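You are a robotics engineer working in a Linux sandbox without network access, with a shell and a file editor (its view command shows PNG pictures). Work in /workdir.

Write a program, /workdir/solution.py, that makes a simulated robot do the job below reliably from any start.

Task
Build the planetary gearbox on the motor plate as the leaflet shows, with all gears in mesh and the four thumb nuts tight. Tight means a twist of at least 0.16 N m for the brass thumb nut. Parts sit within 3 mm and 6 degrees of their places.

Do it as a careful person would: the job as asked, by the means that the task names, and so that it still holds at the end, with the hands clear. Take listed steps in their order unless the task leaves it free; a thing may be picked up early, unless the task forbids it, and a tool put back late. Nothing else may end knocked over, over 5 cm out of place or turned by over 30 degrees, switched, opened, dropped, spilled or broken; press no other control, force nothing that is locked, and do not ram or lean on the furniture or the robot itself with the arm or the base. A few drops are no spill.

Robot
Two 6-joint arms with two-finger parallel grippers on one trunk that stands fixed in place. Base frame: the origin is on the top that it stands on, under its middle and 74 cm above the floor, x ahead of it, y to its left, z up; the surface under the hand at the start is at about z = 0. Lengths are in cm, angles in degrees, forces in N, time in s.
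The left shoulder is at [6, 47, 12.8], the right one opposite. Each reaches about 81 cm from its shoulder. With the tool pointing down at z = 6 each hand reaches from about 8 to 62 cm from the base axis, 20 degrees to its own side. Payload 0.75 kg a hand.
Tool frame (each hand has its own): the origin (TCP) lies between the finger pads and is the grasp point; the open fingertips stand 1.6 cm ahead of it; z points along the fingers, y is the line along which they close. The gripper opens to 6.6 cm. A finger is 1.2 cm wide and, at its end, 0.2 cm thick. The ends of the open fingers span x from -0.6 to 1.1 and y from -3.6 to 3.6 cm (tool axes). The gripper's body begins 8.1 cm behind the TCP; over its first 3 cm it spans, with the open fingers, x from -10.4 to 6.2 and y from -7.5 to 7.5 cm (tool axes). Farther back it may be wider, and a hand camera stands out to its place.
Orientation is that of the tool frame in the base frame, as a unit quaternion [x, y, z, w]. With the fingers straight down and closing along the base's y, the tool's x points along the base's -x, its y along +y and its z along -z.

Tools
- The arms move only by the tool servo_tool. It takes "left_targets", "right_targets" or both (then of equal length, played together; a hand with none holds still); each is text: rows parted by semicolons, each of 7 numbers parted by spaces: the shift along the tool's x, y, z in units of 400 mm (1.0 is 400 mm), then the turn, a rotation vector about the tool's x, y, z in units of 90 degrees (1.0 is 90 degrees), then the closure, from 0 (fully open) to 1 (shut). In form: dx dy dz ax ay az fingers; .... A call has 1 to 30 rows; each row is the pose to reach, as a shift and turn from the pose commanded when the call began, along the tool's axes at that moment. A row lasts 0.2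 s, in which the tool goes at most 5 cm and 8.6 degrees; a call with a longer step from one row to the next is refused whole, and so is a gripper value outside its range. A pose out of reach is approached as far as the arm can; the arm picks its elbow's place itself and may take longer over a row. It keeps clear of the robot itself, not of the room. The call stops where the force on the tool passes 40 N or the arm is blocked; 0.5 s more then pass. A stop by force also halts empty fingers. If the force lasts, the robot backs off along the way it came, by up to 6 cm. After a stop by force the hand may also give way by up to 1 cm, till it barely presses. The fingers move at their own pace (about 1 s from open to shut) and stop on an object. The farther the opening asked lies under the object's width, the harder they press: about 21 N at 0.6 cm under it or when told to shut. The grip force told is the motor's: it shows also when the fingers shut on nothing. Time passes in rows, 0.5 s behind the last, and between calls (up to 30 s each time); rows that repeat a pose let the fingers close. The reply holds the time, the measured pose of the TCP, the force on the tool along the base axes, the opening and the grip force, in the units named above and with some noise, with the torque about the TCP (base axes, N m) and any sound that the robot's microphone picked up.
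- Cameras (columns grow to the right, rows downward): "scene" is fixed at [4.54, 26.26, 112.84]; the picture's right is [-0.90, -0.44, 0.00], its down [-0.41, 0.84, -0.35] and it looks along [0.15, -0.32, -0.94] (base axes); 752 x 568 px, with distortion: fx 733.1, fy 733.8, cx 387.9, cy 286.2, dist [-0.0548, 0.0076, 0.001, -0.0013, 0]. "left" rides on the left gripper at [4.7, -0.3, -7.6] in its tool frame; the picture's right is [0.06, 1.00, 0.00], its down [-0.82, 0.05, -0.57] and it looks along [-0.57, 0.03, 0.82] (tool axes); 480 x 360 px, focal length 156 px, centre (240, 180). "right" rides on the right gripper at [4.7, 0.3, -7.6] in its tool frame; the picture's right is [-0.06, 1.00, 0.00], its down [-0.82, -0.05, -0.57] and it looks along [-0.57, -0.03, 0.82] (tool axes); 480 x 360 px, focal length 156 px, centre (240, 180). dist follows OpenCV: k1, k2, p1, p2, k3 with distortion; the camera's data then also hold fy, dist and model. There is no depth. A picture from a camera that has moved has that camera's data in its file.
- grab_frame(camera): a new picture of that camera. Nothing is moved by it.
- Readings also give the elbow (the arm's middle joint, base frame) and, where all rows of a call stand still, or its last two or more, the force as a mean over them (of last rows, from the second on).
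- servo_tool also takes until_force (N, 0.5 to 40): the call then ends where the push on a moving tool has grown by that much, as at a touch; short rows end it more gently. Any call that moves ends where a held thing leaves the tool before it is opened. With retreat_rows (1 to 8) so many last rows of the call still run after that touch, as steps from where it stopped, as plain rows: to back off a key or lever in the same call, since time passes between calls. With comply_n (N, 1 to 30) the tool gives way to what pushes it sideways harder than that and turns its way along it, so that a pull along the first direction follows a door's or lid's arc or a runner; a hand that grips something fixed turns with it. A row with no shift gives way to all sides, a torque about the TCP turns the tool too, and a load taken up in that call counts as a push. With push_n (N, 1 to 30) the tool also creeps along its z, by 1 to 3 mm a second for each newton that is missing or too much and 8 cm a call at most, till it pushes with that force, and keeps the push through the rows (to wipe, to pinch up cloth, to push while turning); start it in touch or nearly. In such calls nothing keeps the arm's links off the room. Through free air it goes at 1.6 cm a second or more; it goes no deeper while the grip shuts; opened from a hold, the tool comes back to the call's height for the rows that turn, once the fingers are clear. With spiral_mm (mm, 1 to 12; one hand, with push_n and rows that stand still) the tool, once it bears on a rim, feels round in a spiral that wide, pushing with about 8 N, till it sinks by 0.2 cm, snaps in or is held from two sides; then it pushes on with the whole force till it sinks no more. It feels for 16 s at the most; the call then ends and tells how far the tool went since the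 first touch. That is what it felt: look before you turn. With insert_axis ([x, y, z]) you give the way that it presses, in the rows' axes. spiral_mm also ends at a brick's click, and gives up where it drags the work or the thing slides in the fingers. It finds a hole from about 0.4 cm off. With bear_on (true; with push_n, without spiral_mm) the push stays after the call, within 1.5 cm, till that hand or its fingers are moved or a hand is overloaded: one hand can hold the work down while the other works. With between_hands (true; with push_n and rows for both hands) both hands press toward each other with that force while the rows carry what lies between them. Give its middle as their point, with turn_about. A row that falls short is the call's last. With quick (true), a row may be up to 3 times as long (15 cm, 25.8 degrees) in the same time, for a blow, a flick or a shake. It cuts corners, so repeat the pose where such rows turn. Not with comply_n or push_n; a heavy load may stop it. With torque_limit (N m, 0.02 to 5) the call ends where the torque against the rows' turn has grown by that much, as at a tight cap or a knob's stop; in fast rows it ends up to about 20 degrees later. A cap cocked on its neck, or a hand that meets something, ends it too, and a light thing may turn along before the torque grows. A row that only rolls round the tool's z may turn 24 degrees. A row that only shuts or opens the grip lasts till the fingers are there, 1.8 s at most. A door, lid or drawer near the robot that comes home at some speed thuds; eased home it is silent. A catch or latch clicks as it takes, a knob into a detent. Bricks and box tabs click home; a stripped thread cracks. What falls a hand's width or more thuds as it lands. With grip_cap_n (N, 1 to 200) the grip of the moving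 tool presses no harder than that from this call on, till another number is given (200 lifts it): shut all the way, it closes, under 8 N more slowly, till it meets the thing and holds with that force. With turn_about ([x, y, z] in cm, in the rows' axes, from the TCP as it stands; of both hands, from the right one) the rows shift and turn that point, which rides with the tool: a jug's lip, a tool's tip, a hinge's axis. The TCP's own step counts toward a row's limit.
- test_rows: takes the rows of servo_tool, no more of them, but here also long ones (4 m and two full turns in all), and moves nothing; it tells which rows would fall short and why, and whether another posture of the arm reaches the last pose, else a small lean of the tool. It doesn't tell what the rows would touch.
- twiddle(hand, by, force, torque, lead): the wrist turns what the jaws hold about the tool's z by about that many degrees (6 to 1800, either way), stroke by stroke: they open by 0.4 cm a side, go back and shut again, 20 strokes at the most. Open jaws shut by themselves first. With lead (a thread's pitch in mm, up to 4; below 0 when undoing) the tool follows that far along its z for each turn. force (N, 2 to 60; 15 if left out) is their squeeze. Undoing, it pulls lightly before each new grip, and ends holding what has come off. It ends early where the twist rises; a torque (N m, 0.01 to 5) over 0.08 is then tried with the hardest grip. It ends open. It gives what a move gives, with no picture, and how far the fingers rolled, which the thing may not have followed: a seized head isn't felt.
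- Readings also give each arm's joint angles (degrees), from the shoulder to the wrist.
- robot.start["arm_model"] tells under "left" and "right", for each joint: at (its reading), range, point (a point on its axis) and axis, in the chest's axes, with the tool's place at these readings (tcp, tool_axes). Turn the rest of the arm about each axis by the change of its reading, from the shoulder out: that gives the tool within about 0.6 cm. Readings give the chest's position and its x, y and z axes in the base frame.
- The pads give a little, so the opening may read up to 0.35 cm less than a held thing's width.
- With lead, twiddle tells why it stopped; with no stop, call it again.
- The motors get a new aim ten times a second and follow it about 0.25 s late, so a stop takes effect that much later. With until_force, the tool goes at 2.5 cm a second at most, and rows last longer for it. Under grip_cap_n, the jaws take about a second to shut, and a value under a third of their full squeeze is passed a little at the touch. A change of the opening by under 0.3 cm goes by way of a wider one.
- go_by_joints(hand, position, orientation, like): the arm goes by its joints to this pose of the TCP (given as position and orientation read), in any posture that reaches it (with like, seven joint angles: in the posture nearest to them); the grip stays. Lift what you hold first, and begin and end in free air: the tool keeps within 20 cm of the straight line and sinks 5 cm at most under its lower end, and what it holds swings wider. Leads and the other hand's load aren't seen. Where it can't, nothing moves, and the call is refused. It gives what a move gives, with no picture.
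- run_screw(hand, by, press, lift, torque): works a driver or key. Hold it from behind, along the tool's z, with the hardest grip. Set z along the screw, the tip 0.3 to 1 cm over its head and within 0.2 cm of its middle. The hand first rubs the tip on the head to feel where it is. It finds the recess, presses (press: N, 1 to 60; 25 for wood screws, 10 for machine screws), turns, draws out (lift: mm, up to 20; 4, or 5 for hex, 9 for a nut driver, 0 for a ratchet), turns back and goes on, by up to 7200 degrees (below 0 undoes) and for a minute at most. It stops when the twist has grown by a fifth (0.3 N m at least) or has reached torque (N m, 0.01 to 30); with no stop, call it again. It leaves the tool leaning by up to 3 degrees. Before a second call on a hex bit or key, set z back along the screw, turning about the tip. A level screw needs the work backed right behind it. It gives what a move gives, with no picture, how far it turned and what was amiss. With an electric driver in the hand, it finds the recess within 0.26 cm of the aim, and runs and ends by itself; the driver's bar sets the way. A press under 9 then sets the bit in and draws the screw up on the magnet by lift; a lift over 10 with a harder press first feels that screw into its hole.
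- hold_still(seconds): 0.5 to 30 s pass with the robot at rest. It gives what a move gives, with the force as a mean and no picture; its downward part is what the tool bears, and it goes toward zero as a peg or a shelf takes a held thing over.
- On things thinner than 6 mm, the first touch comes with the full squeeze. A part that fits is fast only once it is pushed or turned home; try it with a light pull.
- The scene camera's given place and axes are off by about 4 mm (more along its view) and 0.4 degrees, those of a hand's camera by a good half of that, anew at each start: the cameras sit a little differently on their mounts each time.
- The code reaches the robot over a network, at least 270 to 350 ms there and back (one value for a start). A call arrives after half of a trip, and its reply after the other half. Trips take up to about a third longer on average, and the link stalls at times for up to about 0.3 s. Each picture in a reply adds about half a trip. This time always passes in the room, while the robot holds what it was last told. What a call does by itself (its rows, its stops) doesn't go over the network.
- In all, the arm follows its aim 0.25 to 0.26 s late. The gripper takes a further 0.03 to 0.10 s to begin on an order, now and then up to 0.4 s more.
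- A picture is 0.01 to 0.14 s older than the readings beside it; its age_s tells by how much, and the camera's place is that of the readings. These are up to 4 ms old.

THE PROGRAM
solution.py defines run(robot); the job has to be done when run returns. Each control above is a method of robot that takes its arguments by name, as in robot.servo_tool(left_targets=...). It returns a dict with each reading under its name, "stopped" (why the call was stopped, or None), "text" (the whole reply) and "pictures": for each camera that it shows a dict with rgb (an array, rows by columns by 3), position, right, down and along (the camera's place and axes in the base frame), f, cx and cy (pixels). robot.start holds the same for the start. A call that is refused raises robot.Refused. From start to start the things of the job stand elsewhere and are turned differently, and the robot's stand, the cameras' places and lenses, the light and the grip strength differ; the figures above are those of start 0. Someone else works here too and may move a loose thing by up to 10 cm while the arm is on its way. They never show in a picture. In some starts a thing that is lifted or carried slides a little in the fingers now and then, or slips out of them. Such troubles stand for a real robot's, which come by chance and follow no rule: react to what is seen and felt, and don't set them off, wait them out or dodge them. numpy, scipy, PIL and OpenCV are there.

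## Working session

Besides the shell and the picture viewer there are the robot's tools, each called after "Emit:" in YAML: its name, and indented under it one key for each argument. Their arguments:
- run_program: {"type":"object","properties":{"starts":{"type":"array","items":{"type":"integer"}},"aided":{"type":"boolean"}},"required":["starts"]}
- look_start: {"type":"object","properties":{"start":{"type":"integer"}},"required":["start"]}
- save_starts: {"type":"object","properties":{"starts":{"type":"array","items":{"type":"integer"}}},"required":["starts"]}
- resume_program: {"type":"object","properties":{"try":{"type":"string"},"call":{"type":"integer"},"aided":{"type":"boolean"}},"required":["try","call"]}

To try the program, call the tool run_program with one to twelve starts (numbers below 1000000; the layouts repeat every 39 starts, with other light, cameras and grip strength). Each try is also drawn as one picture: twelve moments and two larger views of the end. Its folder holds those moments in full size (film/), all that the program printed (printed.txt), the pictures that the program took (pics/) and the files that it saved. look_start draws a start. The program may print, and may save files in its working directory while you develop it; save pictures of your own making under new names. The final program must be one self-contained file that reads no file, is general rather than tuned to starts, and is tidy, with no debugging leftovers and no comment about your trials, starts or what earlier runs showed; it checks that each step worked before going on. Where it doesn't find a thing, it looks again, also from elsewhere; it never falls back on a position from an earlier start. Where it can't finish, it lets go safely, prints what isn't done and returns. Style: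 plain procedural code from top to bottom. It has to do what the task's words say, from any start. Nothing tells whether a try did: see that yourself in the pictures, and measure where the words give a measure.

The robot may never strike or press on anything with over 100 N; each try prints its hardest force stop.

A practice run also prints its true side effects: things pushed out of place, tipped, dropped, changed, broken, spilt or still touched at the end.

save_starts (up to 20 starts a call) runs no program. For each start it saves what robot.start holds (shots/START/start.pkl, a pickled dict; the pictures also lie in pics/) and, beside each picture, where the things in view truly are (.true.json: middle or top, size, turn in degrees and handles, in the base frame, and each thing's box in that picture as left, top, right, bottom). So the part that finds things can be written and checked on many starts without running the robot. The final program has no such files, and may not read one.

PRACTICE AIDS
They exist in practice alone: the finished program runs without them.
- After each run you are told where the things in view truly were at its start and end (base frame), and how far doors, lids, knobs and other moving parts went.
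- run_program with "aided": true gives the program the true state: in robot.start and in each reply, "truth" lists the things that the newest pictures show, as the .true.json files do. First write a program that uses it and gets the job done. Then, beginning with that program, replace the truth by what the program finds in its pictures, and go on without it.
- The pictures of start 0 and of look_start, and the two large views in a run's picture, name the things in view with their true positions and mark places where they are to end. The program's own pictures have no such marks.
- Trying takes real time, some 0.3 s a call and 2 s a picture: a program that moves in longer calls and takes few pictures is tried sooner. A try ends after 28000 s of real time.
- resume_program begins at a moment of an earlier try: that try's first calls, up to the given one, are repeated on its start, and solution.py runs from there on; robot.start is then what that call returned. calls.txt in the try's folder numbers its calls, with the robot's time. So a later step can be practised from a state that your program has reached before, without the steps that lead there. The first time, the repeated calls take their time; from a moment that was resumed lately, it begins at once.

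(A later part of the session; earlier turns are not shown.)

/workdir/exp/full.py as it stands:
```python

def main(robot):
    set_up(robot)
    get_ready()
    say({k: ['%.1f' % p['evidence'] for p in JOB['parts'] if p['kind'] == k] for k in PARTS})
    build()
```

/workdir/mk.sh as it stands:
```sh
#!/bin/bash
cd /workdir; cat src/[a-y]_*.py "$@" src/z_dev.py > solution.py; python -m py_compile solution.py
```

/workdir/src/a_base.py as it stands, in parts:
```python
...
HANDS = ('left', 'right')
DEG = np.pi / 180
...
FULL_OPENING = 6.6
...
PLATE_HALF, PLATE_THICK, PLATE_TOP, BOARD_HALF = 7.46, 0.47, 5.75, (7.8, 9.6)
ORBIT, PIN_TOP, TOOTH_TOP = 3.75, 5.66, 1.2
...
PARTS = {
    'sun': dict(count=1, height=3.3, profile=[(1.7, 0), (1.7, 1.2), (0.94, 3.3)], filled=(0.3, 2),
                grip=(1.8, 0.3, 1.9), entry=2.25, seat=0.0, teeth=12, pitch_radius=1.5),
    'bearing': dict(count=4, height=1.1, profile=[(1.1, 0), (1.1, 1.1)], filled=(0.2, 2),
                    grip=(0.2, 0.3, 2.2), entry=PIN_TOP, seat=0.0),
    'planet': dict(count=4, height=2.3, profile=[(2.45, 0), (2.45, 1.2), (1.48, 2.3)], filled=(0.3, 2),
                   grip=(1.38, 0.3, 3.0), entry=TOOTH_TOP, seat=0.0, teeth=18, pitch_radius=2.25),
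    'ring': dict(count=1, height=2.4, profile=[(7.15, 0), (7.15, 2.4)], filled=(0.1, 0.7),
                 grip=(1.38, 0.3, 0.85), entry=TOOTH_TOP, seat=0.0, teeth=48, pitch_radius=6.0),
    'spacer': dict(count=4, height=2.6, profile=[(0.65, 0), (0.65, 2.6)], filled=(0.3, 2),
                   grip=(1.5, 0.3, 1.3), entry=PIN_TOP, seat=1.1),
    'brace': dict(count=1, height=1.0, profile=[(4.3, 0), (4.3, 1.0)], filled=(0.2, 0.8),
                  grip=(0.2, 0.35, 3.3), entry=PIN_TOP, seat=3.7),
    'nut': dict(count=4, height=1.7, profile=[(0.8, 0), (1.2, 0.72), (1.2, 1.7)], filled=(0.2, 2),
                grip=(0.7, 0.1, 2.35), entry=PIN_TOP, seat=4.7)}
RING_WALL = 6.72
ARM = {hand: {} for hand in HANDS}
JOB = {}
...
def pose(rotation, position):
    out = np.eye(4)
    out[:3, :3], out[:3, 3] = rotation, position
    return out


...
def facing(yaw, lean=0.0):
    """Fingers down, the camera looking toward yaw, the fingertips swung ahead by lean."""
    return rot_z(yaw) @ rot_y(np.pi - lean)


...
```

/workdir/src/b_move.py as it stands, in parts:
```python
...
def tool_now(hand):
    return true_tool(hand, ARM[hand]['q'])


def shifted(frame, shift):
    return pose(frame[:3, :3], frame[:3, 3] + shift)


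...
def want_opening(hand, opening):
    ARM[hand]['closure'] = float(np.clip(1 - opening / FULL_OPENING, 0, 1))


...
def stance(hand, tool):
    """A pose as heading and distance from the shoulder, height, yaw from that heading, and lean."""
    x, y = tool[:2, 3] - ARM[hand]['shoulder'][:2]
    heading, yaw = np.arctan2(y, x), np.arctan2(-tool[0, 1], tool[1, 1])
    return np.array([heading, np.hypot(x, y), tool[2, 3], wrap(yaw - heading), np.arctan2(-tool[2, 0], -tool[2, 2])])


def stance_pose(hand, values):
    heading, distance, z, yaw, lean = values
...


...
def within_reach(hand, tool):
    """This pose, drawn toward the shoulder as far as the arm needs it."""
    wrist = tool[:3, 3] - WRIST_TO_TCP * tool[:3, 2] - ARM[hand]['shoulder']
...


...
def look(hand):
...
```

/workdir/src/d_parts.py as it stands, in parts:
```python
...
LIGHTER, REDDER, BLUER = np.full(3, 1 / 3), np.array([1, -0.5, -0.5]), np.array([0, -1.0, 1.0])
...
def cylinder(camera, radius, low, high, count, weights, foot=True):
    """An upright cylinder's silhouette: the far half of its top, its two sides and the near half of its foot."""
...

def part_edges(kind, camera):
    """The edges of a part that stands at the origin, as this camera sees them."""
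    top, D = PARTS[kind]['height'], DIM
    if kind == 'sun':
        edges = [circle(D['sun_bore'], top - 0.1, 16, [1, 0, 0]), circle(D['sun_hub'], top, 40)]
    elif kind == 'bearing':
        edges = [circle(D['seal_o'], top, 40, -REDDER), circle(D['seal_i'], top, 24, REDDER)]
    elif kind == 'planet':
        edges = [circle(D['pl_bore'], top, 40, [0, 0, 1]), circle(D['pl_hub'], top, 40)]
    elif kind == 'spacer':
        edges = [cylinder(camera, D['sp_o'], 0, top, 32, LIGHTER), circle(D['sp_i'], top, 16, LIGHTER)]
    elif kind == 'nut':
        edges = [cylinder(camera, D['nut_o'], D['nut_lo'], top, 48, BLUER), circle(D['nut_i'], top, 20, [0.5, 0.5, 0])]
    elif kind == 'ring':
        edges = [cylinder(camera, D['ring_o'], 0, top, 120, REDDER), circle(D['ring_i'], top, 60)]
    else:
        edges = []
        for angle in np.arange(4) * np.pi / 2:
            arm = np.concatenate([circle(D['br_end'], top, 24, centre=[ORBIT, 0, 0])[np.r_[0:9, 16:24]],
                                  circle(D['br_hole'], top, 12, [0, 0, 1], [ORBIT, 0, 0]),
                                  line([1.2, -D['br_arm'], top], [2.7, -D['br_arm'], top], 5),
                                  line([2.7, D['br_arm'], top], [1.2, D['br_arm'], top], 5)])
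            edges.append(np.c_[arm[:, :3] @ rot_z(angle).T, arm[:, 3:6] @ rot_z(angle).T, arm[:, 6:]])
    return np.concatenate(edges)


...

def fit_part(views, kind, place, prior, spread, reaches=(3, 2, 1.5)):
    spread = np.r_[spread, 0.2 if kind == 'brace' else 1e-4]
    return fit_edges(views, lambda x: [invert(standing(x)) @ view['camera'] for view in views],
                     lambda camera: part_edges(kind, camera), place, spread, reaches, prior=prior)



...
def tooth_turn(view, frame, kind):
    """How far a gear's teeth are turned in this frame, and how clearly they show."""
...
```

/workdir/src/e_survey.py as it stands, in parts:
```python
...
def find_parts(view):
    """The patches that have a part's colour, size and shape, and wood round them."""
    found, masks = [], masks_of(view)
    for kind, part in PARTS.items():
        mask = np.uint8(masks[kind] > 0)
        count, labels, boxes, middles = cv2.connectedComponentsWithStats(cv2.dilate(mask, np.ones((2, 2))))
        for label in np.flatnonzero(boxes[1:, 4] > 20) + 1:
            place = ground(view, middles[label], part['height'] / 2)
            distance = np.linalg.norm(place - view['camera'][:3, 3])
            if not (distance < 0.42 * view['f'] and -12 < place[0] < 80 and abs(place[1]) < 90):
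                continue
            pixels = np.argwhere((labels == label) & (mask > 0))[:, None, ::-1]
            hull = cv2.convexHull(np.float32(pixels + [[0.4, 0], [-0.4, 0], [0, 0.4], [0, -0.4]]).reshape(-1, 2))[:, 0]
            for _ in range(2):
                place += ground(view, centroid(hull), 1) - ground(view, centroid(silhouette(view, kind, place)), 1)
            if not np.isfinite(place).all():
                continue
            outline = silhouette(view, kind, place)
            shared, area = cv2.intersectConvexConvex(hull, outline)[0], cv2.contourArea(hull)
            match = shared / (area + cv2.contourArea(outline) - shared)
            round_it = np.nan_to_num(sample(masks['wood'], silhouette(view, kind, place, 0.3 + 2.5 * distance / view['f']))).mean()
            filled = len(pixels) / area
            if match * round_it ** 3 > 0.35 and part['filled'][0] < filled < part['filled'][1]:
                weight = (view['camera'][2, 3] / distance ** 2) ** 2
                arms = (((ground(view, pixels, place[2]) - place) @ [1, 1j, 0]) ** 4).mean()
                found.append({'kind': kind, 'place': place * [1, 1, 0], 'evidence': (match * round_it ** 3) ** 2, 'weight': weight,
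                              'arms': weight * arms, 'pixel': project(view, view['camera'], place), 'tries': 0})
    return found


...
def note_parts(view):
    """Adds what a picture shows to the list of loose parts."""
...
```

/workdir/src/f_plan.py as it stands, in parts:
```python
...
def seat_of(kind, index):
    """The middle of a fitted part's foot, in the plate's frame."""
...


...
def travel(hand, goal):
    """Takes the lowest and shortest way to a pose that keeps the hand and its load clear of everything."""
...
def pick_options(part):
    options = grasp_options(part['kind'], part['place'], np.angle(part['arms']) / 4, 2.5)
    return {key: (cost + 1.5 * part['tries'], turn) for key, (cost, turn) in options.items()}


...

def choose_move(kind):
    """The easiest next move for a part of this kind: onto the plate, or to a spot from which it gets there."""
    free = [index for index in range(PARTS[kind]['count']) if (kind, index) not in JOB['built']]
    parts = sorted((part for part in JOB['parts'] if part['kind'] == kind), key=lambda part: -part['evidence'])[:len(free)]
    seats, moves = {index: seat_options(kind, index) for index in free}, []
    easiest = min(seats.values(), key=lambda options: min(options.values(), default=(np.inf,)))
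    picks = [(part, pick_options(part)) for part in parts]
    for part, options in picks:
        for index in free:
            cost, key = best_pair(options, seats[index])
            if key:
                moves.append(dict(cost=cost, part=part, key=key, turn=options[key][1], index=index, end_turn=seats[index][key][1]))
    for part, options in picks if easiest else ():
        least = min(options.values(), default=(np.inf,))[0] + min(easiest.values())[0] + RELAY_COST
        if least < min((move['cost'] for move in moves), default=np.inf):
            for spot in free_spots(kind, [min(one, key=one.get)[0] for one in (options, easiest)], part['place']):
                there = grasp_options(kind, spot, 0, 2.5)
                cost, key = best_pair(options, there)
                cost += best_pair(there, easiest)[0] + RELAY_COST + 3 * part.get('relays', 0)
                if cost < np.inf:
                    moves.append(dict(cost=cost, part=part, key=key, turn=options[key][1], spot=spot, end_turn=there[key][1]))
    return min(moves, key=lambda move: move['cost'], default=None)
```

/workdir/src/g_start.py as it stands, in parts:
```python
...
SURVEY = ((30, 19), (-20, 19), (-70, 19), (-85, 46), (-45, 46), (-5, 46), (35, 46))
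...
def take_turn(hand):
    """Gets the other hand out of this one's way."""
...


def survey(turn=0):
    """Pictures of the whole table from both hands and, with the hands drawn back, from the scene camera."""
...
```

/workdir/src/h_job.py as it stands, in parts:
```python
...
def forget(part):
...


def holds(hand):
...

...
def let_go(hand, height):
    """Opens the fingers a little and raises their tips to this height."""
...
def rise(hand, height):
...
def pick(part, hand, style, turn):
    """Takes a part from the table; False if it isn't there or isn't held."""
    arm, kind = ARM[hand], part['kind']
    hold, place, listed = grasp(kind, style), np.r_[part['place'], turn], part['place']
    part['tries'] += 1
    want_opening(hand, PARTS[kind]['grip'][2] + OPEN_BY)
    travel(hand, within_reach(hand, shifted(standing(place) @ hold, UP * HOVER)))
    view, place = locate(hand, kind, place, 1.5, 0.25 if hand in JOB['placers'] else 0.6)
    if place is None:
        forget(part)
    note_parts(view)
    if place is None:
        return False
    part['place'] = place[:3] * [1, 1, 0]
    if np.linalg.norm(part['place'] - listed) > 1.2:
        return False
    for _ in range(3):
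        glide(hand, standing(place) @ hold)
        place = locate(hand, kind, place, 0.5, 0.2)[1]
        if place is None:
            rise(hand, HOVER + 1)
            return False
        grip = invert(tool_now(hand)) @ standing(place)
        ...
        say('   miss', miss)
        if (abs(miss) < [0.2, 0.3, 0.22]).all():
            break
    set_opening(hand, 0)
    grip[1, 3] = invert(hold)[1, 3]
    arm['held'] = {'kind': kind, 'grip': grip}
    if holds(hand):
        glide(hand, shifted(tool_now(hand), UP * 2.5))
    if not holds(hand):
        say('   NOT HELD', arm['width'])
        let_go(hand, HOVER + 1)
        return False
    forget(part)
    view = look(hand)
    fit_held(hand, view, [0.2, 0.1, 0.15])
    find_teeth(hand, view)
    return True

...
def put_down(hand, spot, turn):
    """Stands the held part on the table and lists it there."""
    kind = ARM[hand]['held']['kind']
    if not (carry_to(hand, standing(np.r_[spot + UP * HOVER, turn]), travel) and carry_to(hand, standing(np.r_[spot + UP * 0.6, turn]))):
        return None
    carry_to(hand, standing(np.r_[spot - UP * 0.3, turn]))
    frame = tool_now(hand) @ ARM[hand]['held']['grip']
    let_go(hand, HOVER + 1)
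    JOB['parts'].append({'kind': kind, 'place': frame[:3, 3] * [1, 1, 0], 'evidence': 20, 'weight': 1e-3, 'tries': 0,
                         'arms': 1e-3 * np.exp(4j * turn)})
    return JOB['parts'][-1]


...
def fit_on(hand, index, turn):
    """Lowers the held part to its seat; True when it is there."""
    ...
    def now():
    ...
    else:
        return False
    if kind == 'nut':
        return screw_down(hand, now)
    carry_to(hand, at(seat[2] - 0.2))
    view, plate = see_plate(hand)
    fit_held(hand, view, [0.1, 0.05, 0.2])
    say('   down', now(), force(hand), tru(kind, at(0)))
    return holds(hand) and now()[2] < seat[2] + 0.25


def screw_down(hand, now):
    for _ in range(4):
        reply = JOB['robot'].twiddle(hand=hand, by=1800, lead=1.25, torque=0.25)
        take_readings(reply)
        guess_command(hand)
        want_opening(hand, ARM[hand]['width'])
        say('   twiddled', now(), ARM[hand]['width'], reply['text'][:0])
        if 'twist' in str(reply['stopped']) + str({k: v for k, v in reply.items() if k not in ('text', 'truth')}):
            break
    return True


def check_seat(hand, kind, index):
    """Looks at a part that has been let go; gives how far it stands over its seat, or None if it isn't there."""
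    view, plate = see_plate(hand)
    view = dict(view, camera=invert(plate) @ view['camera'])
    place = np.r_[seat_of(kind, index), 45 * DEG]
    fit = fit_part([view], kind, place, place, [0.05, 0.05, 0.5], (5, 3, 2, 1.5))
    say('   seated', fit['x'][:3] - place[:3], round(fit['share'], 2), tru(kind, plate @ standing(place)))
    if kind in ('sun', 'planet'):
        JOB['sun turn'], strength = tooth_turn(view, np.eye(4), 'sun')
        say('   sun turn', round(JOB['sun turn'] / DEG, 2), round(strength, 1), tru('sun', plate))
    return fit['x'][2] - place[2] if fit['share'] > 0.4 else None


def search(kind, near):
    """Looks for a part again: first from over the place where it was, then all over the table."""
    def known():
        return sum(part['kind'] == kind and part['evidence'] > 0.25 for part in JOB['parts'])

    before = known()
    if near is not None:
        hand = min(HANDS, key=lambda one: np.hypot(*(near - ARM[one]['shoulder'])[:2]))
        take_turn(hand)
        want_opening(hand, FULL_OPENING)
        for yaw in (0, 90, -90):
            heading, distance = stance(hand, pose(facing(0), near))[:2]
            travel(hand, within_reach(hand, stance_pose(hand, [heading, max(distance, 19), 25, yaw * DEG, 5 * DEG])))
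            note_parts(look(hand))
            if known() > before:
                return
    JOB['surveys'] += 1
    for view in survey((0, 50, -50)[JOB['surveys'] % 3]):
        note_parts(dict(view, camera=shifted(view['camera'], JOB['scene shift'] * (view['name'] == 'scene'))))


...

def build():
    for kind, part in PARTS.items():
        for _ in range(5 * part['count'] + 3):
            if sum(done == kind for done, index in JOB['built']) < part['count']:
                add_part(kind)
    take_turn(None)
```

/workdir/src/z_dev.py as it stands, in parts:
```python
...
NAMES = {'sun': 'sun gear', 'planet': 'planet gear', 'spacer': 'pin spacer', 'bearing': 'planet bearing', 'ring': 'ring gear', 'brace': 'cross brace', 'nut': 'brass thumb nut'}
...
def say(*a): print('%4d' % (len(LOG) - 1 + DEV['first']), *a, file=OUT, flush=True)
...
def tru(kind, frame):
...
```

```bash
cd /workdir; grep -n "MOVE" runs/019_start33/trace.txt | cut -c1-150; awk '/MOVE ring/,/MOVE spacer/' runs/019_start33/trace.txt | cut -c1-200 | head -30;  awk '/MOVE brace/,/MOVE spacer/' runs/019_start33/trace.txt | cut -c1-420 | head -44
```

```text
17:  62 MOVE sun [ 8.01 -9.42] left (0, 0) 0 1.3 TRUE [8.4, -9.5] yaw 151.0 tilt 0 z 0.0
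20: 108 MOVE sun [14.21 -8.81] left (0, 0) 0 1.2 TRUE [14.5, -8.8] yaw 152.0 tilt 0 z 0.0
38: 127 MOVE bearing [33.18  3.19] left (0, 0) 3 0.4 TRUE [33.3, 3.2] yaw 57.0 tilt 0 z 0.0
55: 144 MOVE bearing [50.1   3.89] left (10, 0) 1 1.0 TRUE [50.0, 4.1] yaw -101.0 tilt 0 z 0.0
72: 161 MOVE bearing [35.15 -8.33] left (20, 0) 0 2.2 TRUE [35.3, -8.1] yaw 32.0 tilt 0 z 0.0
89: 178 MOVE bearing [47.65 16.55] left (10, 0) 2 3.0 TRUE [47.6, 16.7] yaw -92.0 tilt 0 z 0.0
106: 196 MOVE planet [15.99 15.69] left (0, 0) 3 0.0 TRUE [16.2, 15.6] yaw 2.0 tilt 0 z 0.0
125: 214 MOVE planet [29.23 -5.15] left (0, 0) 1 0.1 TRUE [29.4, -5.1] yaw 176.0 tilt 0 z 0.0
144: 232 MOVE planet [42.49 -1.34] left (10, 0) 0 0.8 TRUE [42.7, -1.2] yaw -42.0 tilt 0 z 0.0
163: 250 MOVE planet [ 35.6  -20.75] right (0, 0) [21. -3.  0.] 2.8 TRUE [35.9, -20.7] yaw 70.0 tilt 0 z 0.0
170: 263 MOVE planet [21.09 -2.91] left (0, 0) 2 0.3 TRUE [21.4, -2.9] yaw 97.0 tilt 0 z 0.0
189: 284 MOVE ring [38.78 33.23] left (0, 1) 0 0.4 TRUE [38.7, 33.3] yaw -93.0 tilt 0 z 0.0
195: 291 MOVE ring [38.6  33.13] left (0, 1) 0 1.9 TRUE [38.8, 33.5] yaw -93.0 tilt 0 z 0.0
201: 298 MOVE ring [38.65 33.3 ] left (0, 1) 0 3.4 TRUE [38.8, 33.7] yaw -93.0 tilt 0 z 0.0
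207: 305 MOVE ring [38.73 33.55] left (0, 1) 0 4.9 TRUE [38.9, 33.8] yaw -93.0 tilt 0 z 0.0
225: 323 MOVE spacer [ 9.86 17.6 ] left (0, 0) 0 0.0 TRUE [9.7, 17.5] yaw -143.0 tilt 0 z 0.0
242: 340 MOVE spacer [ 46.47 -15.43] right (0, 0) [21.  0.  0.] 2.5 TRUE [46.8, -15.3] yaw 30.0 tilt 0 z 0.0
250: 355 MOVE spacer [21.01  0.04] left (0, 0) 2 0.0 TRUE [21.3, 0.1] yaw 63.0 tilt 0 z 0.0
267: 375 MOVE spacer [ 21.29 -18.34] right (0, 0) [18. -3.  0.] 2.5 TRUE [21.6, -18.3] yaw 114.0 tilt 0 z 0.0
273: 389 MOVE spacer [17.96 -3.  ] left (0, 0) 3 0.0 TRUE [18.2, -3.0] yaw 125.0 tilt 0 z 0.0
290: 409 MOVE spacer [ 41.99 -26.27] right (0, 0) [18. -3.  0.] 2.5 TRUE [42.4, -26.2] yaw -80.0 tilt 0 z 0.0
296: 422 MOVE spacer [18.02 -3.02] left (0, 0) 1 0.0 TRUE [18.3, -3.0] yaw -35.0 tilt 0 z 0.0
313: 442 MOVE brace [35.   57.35] left (0, 0) 0 0.1 TRUE [34.9, 57.5] yaw 138.0 tilt 0 z 0.0
330: 460 MOVE nut [53.35 43.6 ] left (0, 0) 0 0.2 TRUE [14.6, 21.6] yaw -107.0 tilt 0 z 0.0
352: 480 MOVE nut [14.47 21.53] left (0, 0) 2 0.2 TRUE [14.6, 21.6] yaw -107.0 tilt 0 z 0.0
372: 499 MOVE nut [51.63 55.11] left (0, 0) 3 0.2 TRUE [30.8, 12.3] yaw -97.0 tilt 0 z 10.7
392: 519 MOVE nut [47.76 21.01] left (0, 0) 1 0.3 TRUE [30.8, 12.3] yaw -97.0 tilt 0 z 10.7
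 284 MOVE ring [38.78 33.23] left (0, 1) 0 0.4 TRUE [38.7, 33.3] yaw -93.0 tilt 0 z 0.0
 286    locate [38.6  33.13 -0.07] -18.0 0.73 116 180 by [-0.18 -0.1  -0.07]
 288    locate [38.6  33.13 -0.1 ] -18.0 0.64 66 180 by [ 0.   -0.   -0.03]
 288    miss [-0.08 -0.03  0.  ]
 289    NOT HELD 1.24
 291 t 529.2
 291 MOVE ring [38.6  33.13] left (0, 1) 0 1.9 TRUE [38.8, 33.5] yaw -93.0 tilt 0 z 0.0
 293    locate [38.65 33.3  -0.08] -18.0 0.8 122 180 by [ 0.05  0.17 -0.08]
 295    locate [38.64 33.28 -0.12] -18.0 0.62 65 180 by [-0.01 -0.03 -0.03]
 295    miss [-0.03 -0.06  0.03]
 296    NOT HELD 1.24
 298 t 540.4
 298 MOVE ring [38.65 33.3 ] left (0, 1) 0 3.4 TRUE [38.8, 33.7] yaw -93.0 tilt 0 z 0.0
 300    locate [38.73 33.55 -0.08] -18.0 0.82 125 180 by [ 0.09  0.25 -0.08]
 302    locate [38.76 33.56 -0.1 ] -18.0 0.62 65 180 by [ 0.03  0.01 -0.02]
 302    miss [-0.    0.1  -0.02]
 303    NOT HELD 1.27
 305 t 551.5
 305 MOVE ring [38.73 33.55] left (0, 1) 0 4.9 TRUE [38.9, 33.8] yaw -93.0 tilt 0 z 0.0
 307    locate [38.77 33.69 -0.09] -18.0 0.76 125 180 by [ 0.04  0.14 -0.09]
 309    locate [38.8  33.67 -0.11] -18.0 0.65 65 180 by [ 0.03 -0.02 -0.02]
 309    miss [-0.11 -0.    0.06]
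 312    held [-1.07 -0.48 -0.   -0.08 -0.03 -0.04] 0.78 0.84
 312    teeth -0.02 2.6
 314    plate [-0.01 -0.01 -0.06 -0.    0.04  0.01] 3 1.0 80
 314    held [ 0.18 -0.5   0.   -0.   -0.01 -0.04] 0.64 0.84
 317    plate [-0.03 -0.04 -0.06  0.01  0.04  0.01] 3 0.9 62
 317    held [-0.04  0.45 -0.   -0.02  0.01 -0.01] 0.65 0.84
 317    above [-0.08  0.11  1.64] [ 0.05  0.5  -0.19] TRUE [33.4, 15.1] yaw -73.0 tilt 2 z 7.3
 318    worked [0.05 0.06 0.72] [-1.0, 0.9, -0.6]
 442 MOVE brace [35.   57.35] left (0, 0) 0 0.1 TRUE [34.9, 57.5] yaw 138.0 tilt 0 z 0.0
 444    locate [34.93 57.26 -0.12] -42.1 0.92 139 156 by [-0.08 -0.08 -0.12]
 446    locate [34.91 57.25 -0.09] -42.0 0.92 127 156 by [-0.01 -0.01  0.03]
 446    miss [-0.07 -0.05 -0.06]
 449    held [ 0.06  0.24 -0.24 -0.   -0.02  0.09] 0.87 3.47
 452    plate [ 0.02 -0.07  0.04  0.01 -0.01  0.02] 3 0.94 63
 452    held [-0.49  0.68 -0.01 -0.01 -0.01  0.04] 0.86 3.44
 454    plate [ 0.09 -0.05  0.01  0.01 -0.    0.01] 3 1.0 59
 454    held [-0.04  0.26  0.14 -0.   -0.01  0.01] 0.83 3.44
 454    above [-0.16  0.01  6.23] [-0.11  0.24  0.07] TRUE [33.3, 15.0] yaw 45.0 tilt 1 z 11.9
 455    worked [-0.03  0.03  5.09] [0.2, 1.5, 0.7]
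 457    plate [-0.05 -0.05  0.03  0.   -0.02 -0.02] 3 0.9 40
 457    held [-0.39  0.35 -0.01 -0.01 -0.   -0.01] 0.7 3.44
 457    down [ 0.   -0.02  3.88] [-2.3, 0.8, 12.8] TRUE [33.5, 15.0] yaw 45.0 tilt 0 z 9.6
 460    plate [ 0.09 -0.05  0.03  0.02 -0.01  0.02] 3 0.98 61
 460    seated [ 0.02 -0.04  0.16] 0.69 TRUE [33.5, 15.0] yaw 45.0 tilt 0 z 9.7
 460 t 835.1
 460 MOVE nut [53.35 43.6 ] left (0, 0) 0 0.2 TRUE [14.6, 21.6] yaw -107.0 tilt 0 z 0.0
 462    locate [53.28 43.63 -0.1 ] -5.9 0.84 80 80 by [-0.07  0.03 -0.1 ]
 464    locate [53.2  43.62  0.05] -5.9 0.75 80 80 by [-0.08 -0.01  0.15]
 464    miss [ 0.05  0.02 -0.22]
 466    locate [53.17 43.64  0.12] -5.9 0.78 80 80 by [-0.03  0.02  0.07]
 466    miss [ 0.    0.03 -0.07]
 469    held [ 0.73  0.17 -0.    0.02 -0.01 -0.17] 0.46 2.33
 471    plate [-0.05  0.09  0.06 -0.06  0.   -0.03] 3 0.92 66
 471    held [ 0.99  0.29 -0.   -0.02 -0.   -0.13] 0.63 2.33
 473    plate [-0.08  0.02  0.03 -0.03 -0.01 -0.01] 3 0.92 65
 473    held [ 0.32  0.27 -0.    0.01  0.01 -0.01] 0.88 2.33
 473    above [-0.04 -0.    6.1 ] [ 0.28  0.13 -0.02] TRUE [14.6, 21.6] yaw -107.0 tilt 0 z 0.0
 474    worked [-0.1  -0.03  5.75] [-4.6, 4.7, 10.3]
 475 !! twiddle None {'fingers rolled': 870.0, 'strokes': 6}
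 475    twiddled [ 0.02 -0.02  5.49] 6.6 
 476 !! twiddle None {'fingers rolled': 900.0, 'strokes': 6}
 476    twiddled [-0.03 -0.1   5.09] 3.75 
 477 !! twiddle the twist at the wrist rose to the torque asked for {'fingers rolled': 391.0, 'strokes': 6}
 477    twiddled [-0.25  0.09  4.36] 6.6 
 480    plate [-0.02  0.03  0.02 -0.04 -0.01 -0.02] 3 0.94 63
 480    seated [-0.06  0.01  0.34] 0.81 TRUE [14.6, 21.6] yaw -107.0 tilt 0 z 0.0
 480 t 1063.8
 480 MOVE nut [14.47 21.53] left (0, 0) 2 0.2 TRUE [14.6, 21.6] yaw -107.0 tilt 0 z 0.0
 483    locate [14.4  21.64  0.03] 289.0 0.8 80 80 by [-0.07  0.1   0.03]
 485    locate [14.41 21.59  0.  ] 289.0 0.78 80 80 by [ 0.02 -0.05 -0.03]
 485    miss [-0.13  0.04  0.05]
 488    held [-0.37  0.56 -0.    0.02 -0.01  0.1 ] 0.44 2.36
```

View /workdir/runs/019_start33/film.png

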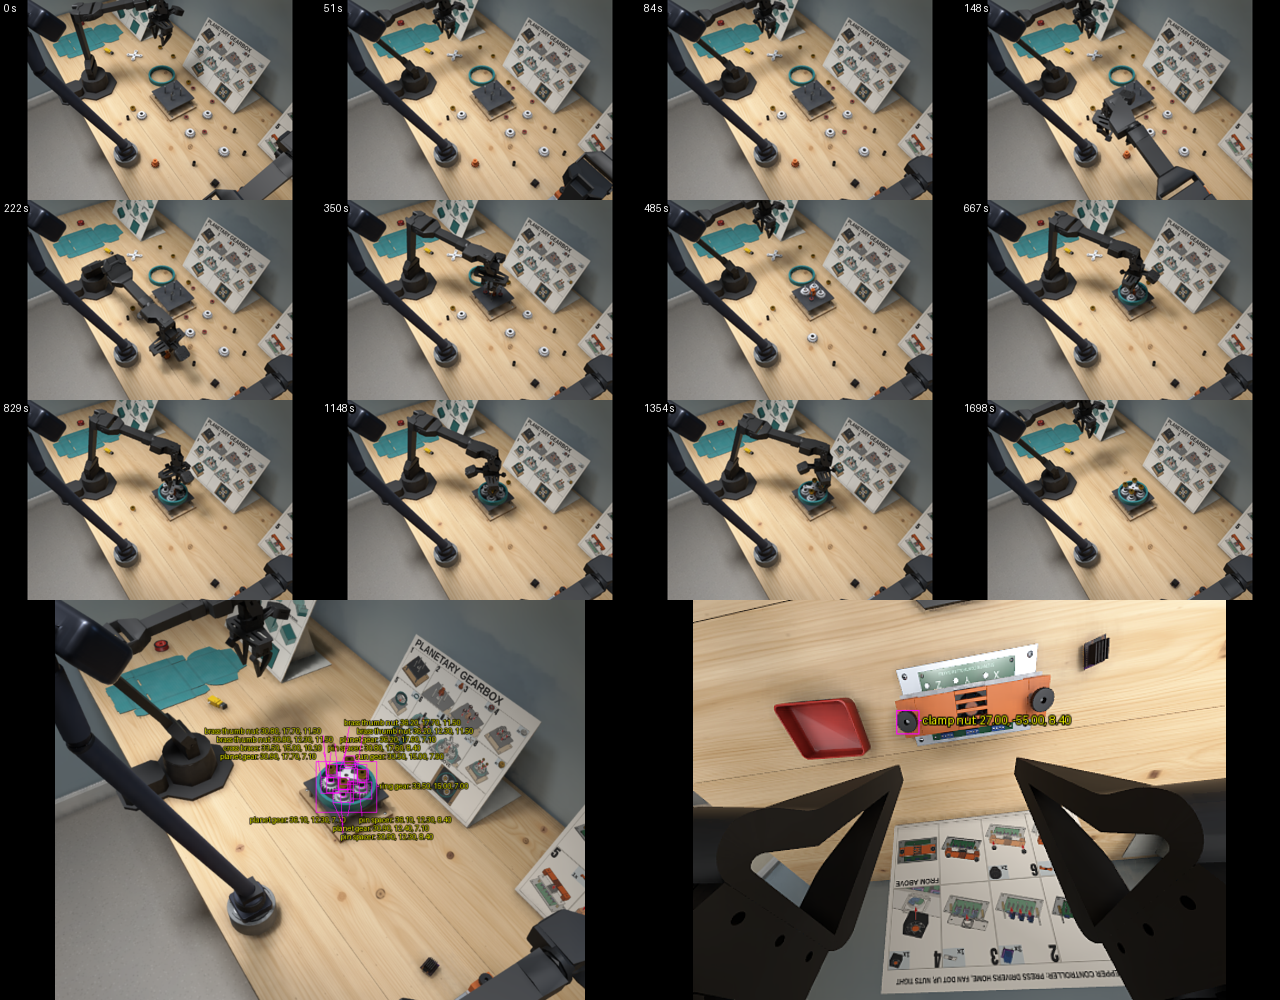

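```bash
cd /workdir; sed -n 17,20p runs/019_start33/trace.txt | cut -c1-200; grep -h -E "teeth|sun turn|twiddle |worked" runs/019_start33/trace.txt | sed -n 7,60p | cut -c1-130; grep -E "seated" runs/019_start33/trace.txt | cut -c1-120;  grep -E "MOVE planet|teeth|sun turn|worked|down" runs/019_start12/trace.txt | tail -14 | cut -c1-130
```

```text
  62 MOVE sun [ 8.01 -9.42] left (0, 0) 0 1.3 TRUE [8.4, -9.5] yaw 151.0 tilt 0 z 0.0
  67    locate [  7.51 -10.67   0.01] 265.9 0.27 56 56 by [-0.5  -1.25  0.01]
 108 t 208.9
 108 MOVE sun [14.21 -8.81] left (0, 0) 0 1.2 TRUE [14.5, -8.8] yaw 152.0 tilt 0 z 0.0
 203    teeth -8.69 7.1
 209    worked [ 0.02 -0.    0.64] [-1.1, 2.1, -0.3]
 214    sun turn 4.09 20.0 TRUE [33.5, 15.0] yaw 154.0 tilt 0 z 6.0
 221    teeth 2.03 5.0
 227    worked [-0.    0.01  0.72] [-1.6, 0.9, -0.4]
 232    sun turn 1.95 4.3 TRUE [33.5, 15.0] yaw 151.0 tilt 0 z 6.0
 239    teeth -9.77 4.2
 245    worked [-0.08  0.01  0.64] [-1.3, 0.5, 0.9]
 250    sun turn 2.94 2.8 TRUE [33.5, 15.0] yaw 153.0 tilt 0 z 6.0
 258    teeth -1.87 1.5
 273    teeth -7.28 6.4
 279    worked [-0.06  0.04  0.66] [-0.5, -0.1, 0.9]
 284    sun turn 2.76 11.5 TRUE [33.5, 15.0] yaw 153.0 tilt 0 z 6.0
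 312    teeth -0.02 2.6
 318    worked [0.05 0.06 0.72] [-1.0, 0.9, -0.6]
 335    worked [-0.06 -0.    5.14] [-1.8, 0.7, -0.7]
 370    worked [0.01 0.07 5.04] [-0.9, 1.6, 0.7]
 404    worked [-0.04  0.02  5.04] [-1.5, 1.5, -1.7]
 437    worked [-0.   -0.01  5.21] [-0.4, 0.7, 0.0]
 455    worked [-0.03  0.03  5.09] [0.2, 1.5, 0.7]
 474    worked [-0.1  -0.03  5.75] [-4.6, 4.7, 10.3]
 475 !! twiddle None {'fingers rolled': 870.0, 'strokes': 6}
 476 !! twiddle None {'fingers rolled': 900.0, 'strokes': 6}
 477 !! twiddle the twist at the wrist rose to the torque asked for {'fingers rolled': 391.0, 'strokes': 6}
 493    worked [0.02 0.04 5.58] [-3.0, 5.0, 7.1]
 494 !! twiddle None {'fingers rolled': 870.0, 'strokes': 6}
 495 !! twiddle None {'fingers rolled': 900.0, 'strokes': 6}
 496 !! twiddle the twist at the wrist rose to the torque asked for {'fingers rolled': 483.0, 'strokes': 5}
 513    worked [-0.05 -0.01  5.7 ] [-3.5, 3.6, 7.3]
 514 !! twiddle None {'fingers rolled': 880.0, 'strokes': 6}
 515 !! twiddle None {'fingers rolled': 900.0, 'strokes': 6}
 516 !! twiddle the twist at the wrist rose to the torque asked for {'fingers rolled': 488.0, 'strokes': 5}
 533    worked [ 0.02 -0.05  5.62] [-2.2, 2.1, 10.1]
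 534 !! twiddle None {'fingers rolled': 1060.0, 'strokes': 7}
 535 !! twiddle None {'fingers rolled': 900.0, 'strokes': 6}
 536 !! twiddle the twist at the wrist rose to the torque asked for {'fingers rolled': 266.0, 'strokes': 4}
 127    seated [ 0.   -0.02  0.18] 0.73 TRUE [33.5, 15.0] yaw 153.0 tilt 0 z 6.0
 144    seated [-0.06  0.06  0.31] 0.92 TRUE [36.1, 12.4] yaw 75.0 tilt 0 z 6.0
 161    seated [-0.01  0.01  0.3 ] 0.83 TRUE [30.9, 17.6] yaw -103.0 tilt 0 z 6.0
 178    seated [0.01 0.05 0.31] 0.88 TRUE [36.2, 17.6] yaw -10.0 tilt 0 z 6.0
 196    seated [-0.02 -0.06  0.22] 0.83 TRUE [30.9, 12.3] yaw 115.0 tilt 0 z 6.0
 214    seated [-0.    0.03  0.34] 0.79 TRUE [36.2, 12.3] yaw 33.0 tilt 0 z 6.0
 232    seated [0.04 0.08 0.47] 0.68 TRUE [30.9, 17.7] yaw -167.0 tilt 0 z 6.0
 250    seated [-0.05  0.11  0.25] 0.72 TRUE [36.1, 17.7] yaw -94.0 tilt 0 z 6.0
 284    seated [0.02 0.03 0.36] 0.75 TRUE [30.8, 12.4] yaw 62.0 tilt 0 z 6.0
 323    seated [ 0.01 -0.01  0.01] 0.86 TRUE [33.5, 15.0] yaw -73.0 tilt 0 z 5.8
 340    seated [-0.01  0.01  0.29] 0.37 TRUE [36.2, 17.7] yaw -107.0 tilt 0 z 7.1
 375    seated [ 0.02 -0.    0.25] 0.47 TRUE [30.9, 12.3] yaw 78.0 tilt 0 z 7.1
 409    seated [ 0.01 -0.04  0.15] 0.42 TRUE [36.1, 12.3] yaw 157.0 tilt 0 z 7.1
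 442    seated [-0.02 -0.02  0.25] 0.4 TRUE [30.8, 17.6] yaw -6.0 tilt 0 z 7.1
 460    seated [ 0.02 -0.04  0.16] 0.69 TRUE [33.5, 15.0] yaw 45.0 tilt 0 z 9.7
 480    seated [-0.06  0.01  0.34] 0.81 TRUE [14.6, 21.6] yaw -107.0 tilt 0 z 0.0
 499    seated [0.06 0.03 0.29] 0.9 TRUE [30.8, 12.3] yaw -97.0 tilt 0 z 10.7
 519    seated [0.03 0.04 0.28] 0.88 TRUE [30.8, 12.3] yaw -97.0 tilt 0 z 10.7
 539    seated [0.01 0.03 0.33] 0.68 TRUE [30.8, 12.3] yaw -97.0 tilt 0 z 10.7
 147 MOVE planet [ 35.61 -51.09] right (0, 0) 0 0.0 TRUE [36.1, -50.4] yaw 20.0 tilt 0 z 0.0
 154    teeth 6.92 7.1
 160    worked [0.01 0.   0.6 ] [-1.1, -2.1, -0.6]
 162    down [-0.09  0.02  0.22] [0.7, -1.2, 14.0] TRUE [36.1, -7.3] yaw 71.0 tilt 2 z 5.9
 165    sun turn -6.96 18.4 TRUE [33.5, -10.0] yaw -157.0 tilt 0 z 6.0
 165 MOVE planet [ 37.91 -27.75] right (0, 0) 2 0.0 TRUE [38.0, -27.2] yaw -179.0 tilt 0 z 0.0
 172    teeth -8.81 8.1
 178    worked [ 0.01 -0.03  0.64] [-0.1, -1.9, 0.9]
 180    down [-0.02 -0.06  0.23] [-0.7, -2.2, 14.4] TRUE [30.8, -12.7] yaw -149.0 tilt 1 z 5.9
 183    sun turn -9.88 3.5 TRUE [33.5, -10.0] yaw -158.0 tilt 0 z 6.0
 183 MOVE planet [ 46.56 -32.93] right (0, 0) 1 0.3 TRUE [46.7, -32.2] yaw -27.0 tilt 0 z 0.0
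 192    teeth -3.32 4.5
 198    worked [ 0.04 -0.    0.7 ] [0.8, 0.3, 2.1]
 200    down [-0.05  0.01  0.34] [0.0, 0.7, 10.2] TRUE [30.8, -7.3] yaw 46.0 tilt 4 z 5.8
```

```bash
cd /workdir; python - <<'E'
s=open('/workdir/src/a_base.py').read()
s=s.replace("entry=2.25, seat=0.0","entry=2.25, seat=0.17").replace("grip=(0.2, 0.3, 2.2), entry=PIN_TOP, seat=0.0","grip=(0.2, 0.3, 2.2), entry=PIN_TOP, seat=0.22")
s=s.replace("grip=(1.38, 0.3, 3.0), entry=TOOTH_TOP, seat=0.0","grip=(1.42, 0.3, 3.0), entry=1.35, seat=0.22").replace("grip=(1.38, 0.3, 0.85), entry=TOOTH_TOP, seat=0.0","grip=(1.62, 0.3, 0.85), entry=1.35, seat=0.0")
s=s.replace("seat=1.1)","seat=1.32)").replace("seat=3.7)","seat=3.9)").replace("seat=4.7)","seat=4.92)").replace("grip=(0.2, 0.35, 3.3)","grip=(0.2, 0.35, 3.45)")
open('/workdir/src/a_base.py','w').write(s)

s=open('/workdir/src/d_parts.py').read()
s=s.replace("def part_edges(kind, camera):","def part_edges(kind, camera, fitted=False):").replace("cylinder(camera, D['sp_o'], 0, top, 32, LIGHTER)","cylinder(camera, D['sp_o'], 1.2 * fitted, top, 32, LIGHTER)")
s=s.replace("def fit_part(views, kind, place, prior, spread, reaches=(3, 2, 1.5)):","def fit_part(views, kind, place, prior, spread, reaches=(3, 2, 1.5), fitted=False):").replace("lambda camera: part_edges(kind, camera), place,","lambda camera: part_edges(kind, camera, fitted), place,")
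open('/workdir/src/d_parts.py','w').write(s)

s=open('/workdir/src/e_survey.py').read()
s=s.replace("'tries': 0})","'tries': 0, 'doubts': 0})")
open('/workdir/src/e_survey.py','w').write(s)

s=open('/workdir/src/f_plan.py').read()
s=s.replace("""    parts = sorted((part for part in JOB['parts'] if part['kind'] == kind), key=lambda part: -part['evidence'])[:len(free)]
""","""    parts = candidates(kind)[:len(free)]
""")
s=s.replace("def choose_move(kind):","""def candidates(kind):
    \"\"\"The listed parts of a kind, the surest first.\"\"\"
    return sorted((part for part in JOB['parts'] if part['kind'] == kind and part['evidence'] > 0.12),
                  key=lambda part: (part['doubts'], -part['evidence']))


def choose_move(kind):""")
s=s.replace("cost + 1.5 * part['tries']","cost + 1.5 * part['tries'] + 3 * part['doubts'] + 2 * (part['evidence'] < 1.5)")
open('/workdir/src/f_plan.py','w').write(s)

s=open('/workdir/src/h_job.py').read()
s=s.replace("""    if place is None:
        forget(part)
    note_parts(view)
    if place is None:
        return False
""","""    if place is None:
        part.update(evidence=0, weight=0, doubts=part['doubts'] + 1)
        note_parts(view)
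        look_round(kind, listed)
        return False
    note_parts(view)
""")
s=s.replace("'weight': 1e-3, 'tries': 0,","'weight': 1e-3, 'tries': 0, 'doubts': 0,")
s=s.replace("(5, 3, 2, 1.5))\n    say('   seated'","(5, 3, 2, 1.5), True)\n    say('   seated'")
s=s.replace("tooth_turn(view, np.eye(4), 'sun')","tooth_turn(view, pose(np.eye(3), seat_of('sun', 0)), 'sun')")
a=s.index("def search"); b=s.index("def build")
s=s[:a]+'''def missing(kind):
    """How many parts of a kind are neither on the plate nor listed without doubt."""
    return (PARTS[kind]['count'] - sum(done == kind for done, index in JOB['built'])
            - sum(part['evidence'] > 0.25 and not part['doubts'] for part in candidates(kind)))


def look_round(kind, near):
    """Looks for a part from over the place where it was."""
    hand = min(HANDS, key=lambda one: np.hypot(*(near - ARM[one]['shoulder'])[:2]) - 12 * (one == JOB['busy']))
    heading, distance = stance(hand, pose(facing(0), near))[:2]
    for yaw in (0, 100, -100):
        if missing(kind) > 0:
            take_turn(hand)
            want_opening(hand, FULL_OPENING)
            travel(hand, within_reach(hand, stance_pose(hand, [heading, max(distance, 19), 25, yaw * DEG, 5 * DEG])))
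            note_parts(look(hand))
            say('   look round', yaw, missing(kind))


def look_everywhere():
    JOB['surveys'] += 1
    for view in survey((0, 50, -50)[JOB['surveys'] % 3]):
        note_parts(dict(view, camera=shifted(view['camera'], JOB['scene shift'] * (view['name'] == 'scene'))))


def add_part(kind):
    """Makes one move toward getting one more part of this kind onto the plate."""
    move = choose_move(kind)
    if move is None or move['part']['doubts'] > JOB['surveys']:
        say('SURVEY')
        if JOB['surveys'] >= 2: raise RuntimeError('not found')
        return look_everywhere()
    part, (hand, style) = move['part'], move['key']
    say('MOVE', kind, part['place'][:2], hand, style, move.get('index', move.get('spot')), round(move['cost'], 1), tru(kind, pose(np.eye(3), part['place'])))
    take_turn(hand)
    if not pick(part, hand, style, move['turn']):
        return
    if 'spot' in move:
        moved = put_down(hand, move['spot'], move['end_turn'])
        if moved:
            moved['relays'] = part.get('relays', 0) + 1
    elif fit_on(hand, move['index'], move['end_turn']):
        let_go(hand, PLATE_TOP + PIN_TOP + 1)
        check_seat(hand, kind, move['index'])
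        JOB['built'].append((kind, move['index']))
    elif holds(hand):
        raise RuntimeError('fit failed')
    if ARM[hand]['held']:
        say('LOST', kind, tool_now(hand)[:3, 3], ARM[hand]['width'])
        ARM[hand]['held'] = None
        want_opening(hand, 3.5)
        rise(hand, PLATE_TOP + PIN_TOP + 1)
        look_round(kind, tool_now(hand)[:3, 3])
        say('   ', [(t['centre'], t['tilt']) for t in JOB['robot'].truth if t['name'] == NAMES[kind]])


'''+s[b:]
s=s.replace("""    if not holds(hand):
        say('   NOT HELD'""","""    if not holds(hand):
        say('   NOT HELD'""")
s=s.replace("return holds(hand) and now()[2] < seat[2] + 0.25","return holds(hand) and now()[2] < seat[2] + 0.3")
s=s.replace("""        if 'twist' in str(reply['stopped']) + str({k: v for k, v in reply.items() if k not in ('text', 'truth')}):
            break
    return True""","""        if reply['stopped']:
            tight += 1
            if tight == 2: break
    return tight == 2""").replace("    for _ in range(4):\n        reply = JOB","    tight = 0\n    for _ in range(6):\n        reply = JOB")
open('/workdir/src/h_job.py','w').write(s)
E
cat > tools/sm.sh <<'E'
#!/bin/bash
# short summary of a batch
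for d in /workdir/runs/$1_*; do echo "== $(basename $d) $(grep -c seated $d/trace.txt) seated, $(grep ' t ' $d/trace.txt | tail -1)"; grep -E "LOST|NOT HELD|SURVEY|look round|Error|!! [^t]|RETRY|GIVE" $d/trace.txt | cut -c1-${2:-170} | head -${3:-7}; done
E
chmod +x tools/sm.sh; ./mk.sh exp/full.py
```

```text
(no output)
```

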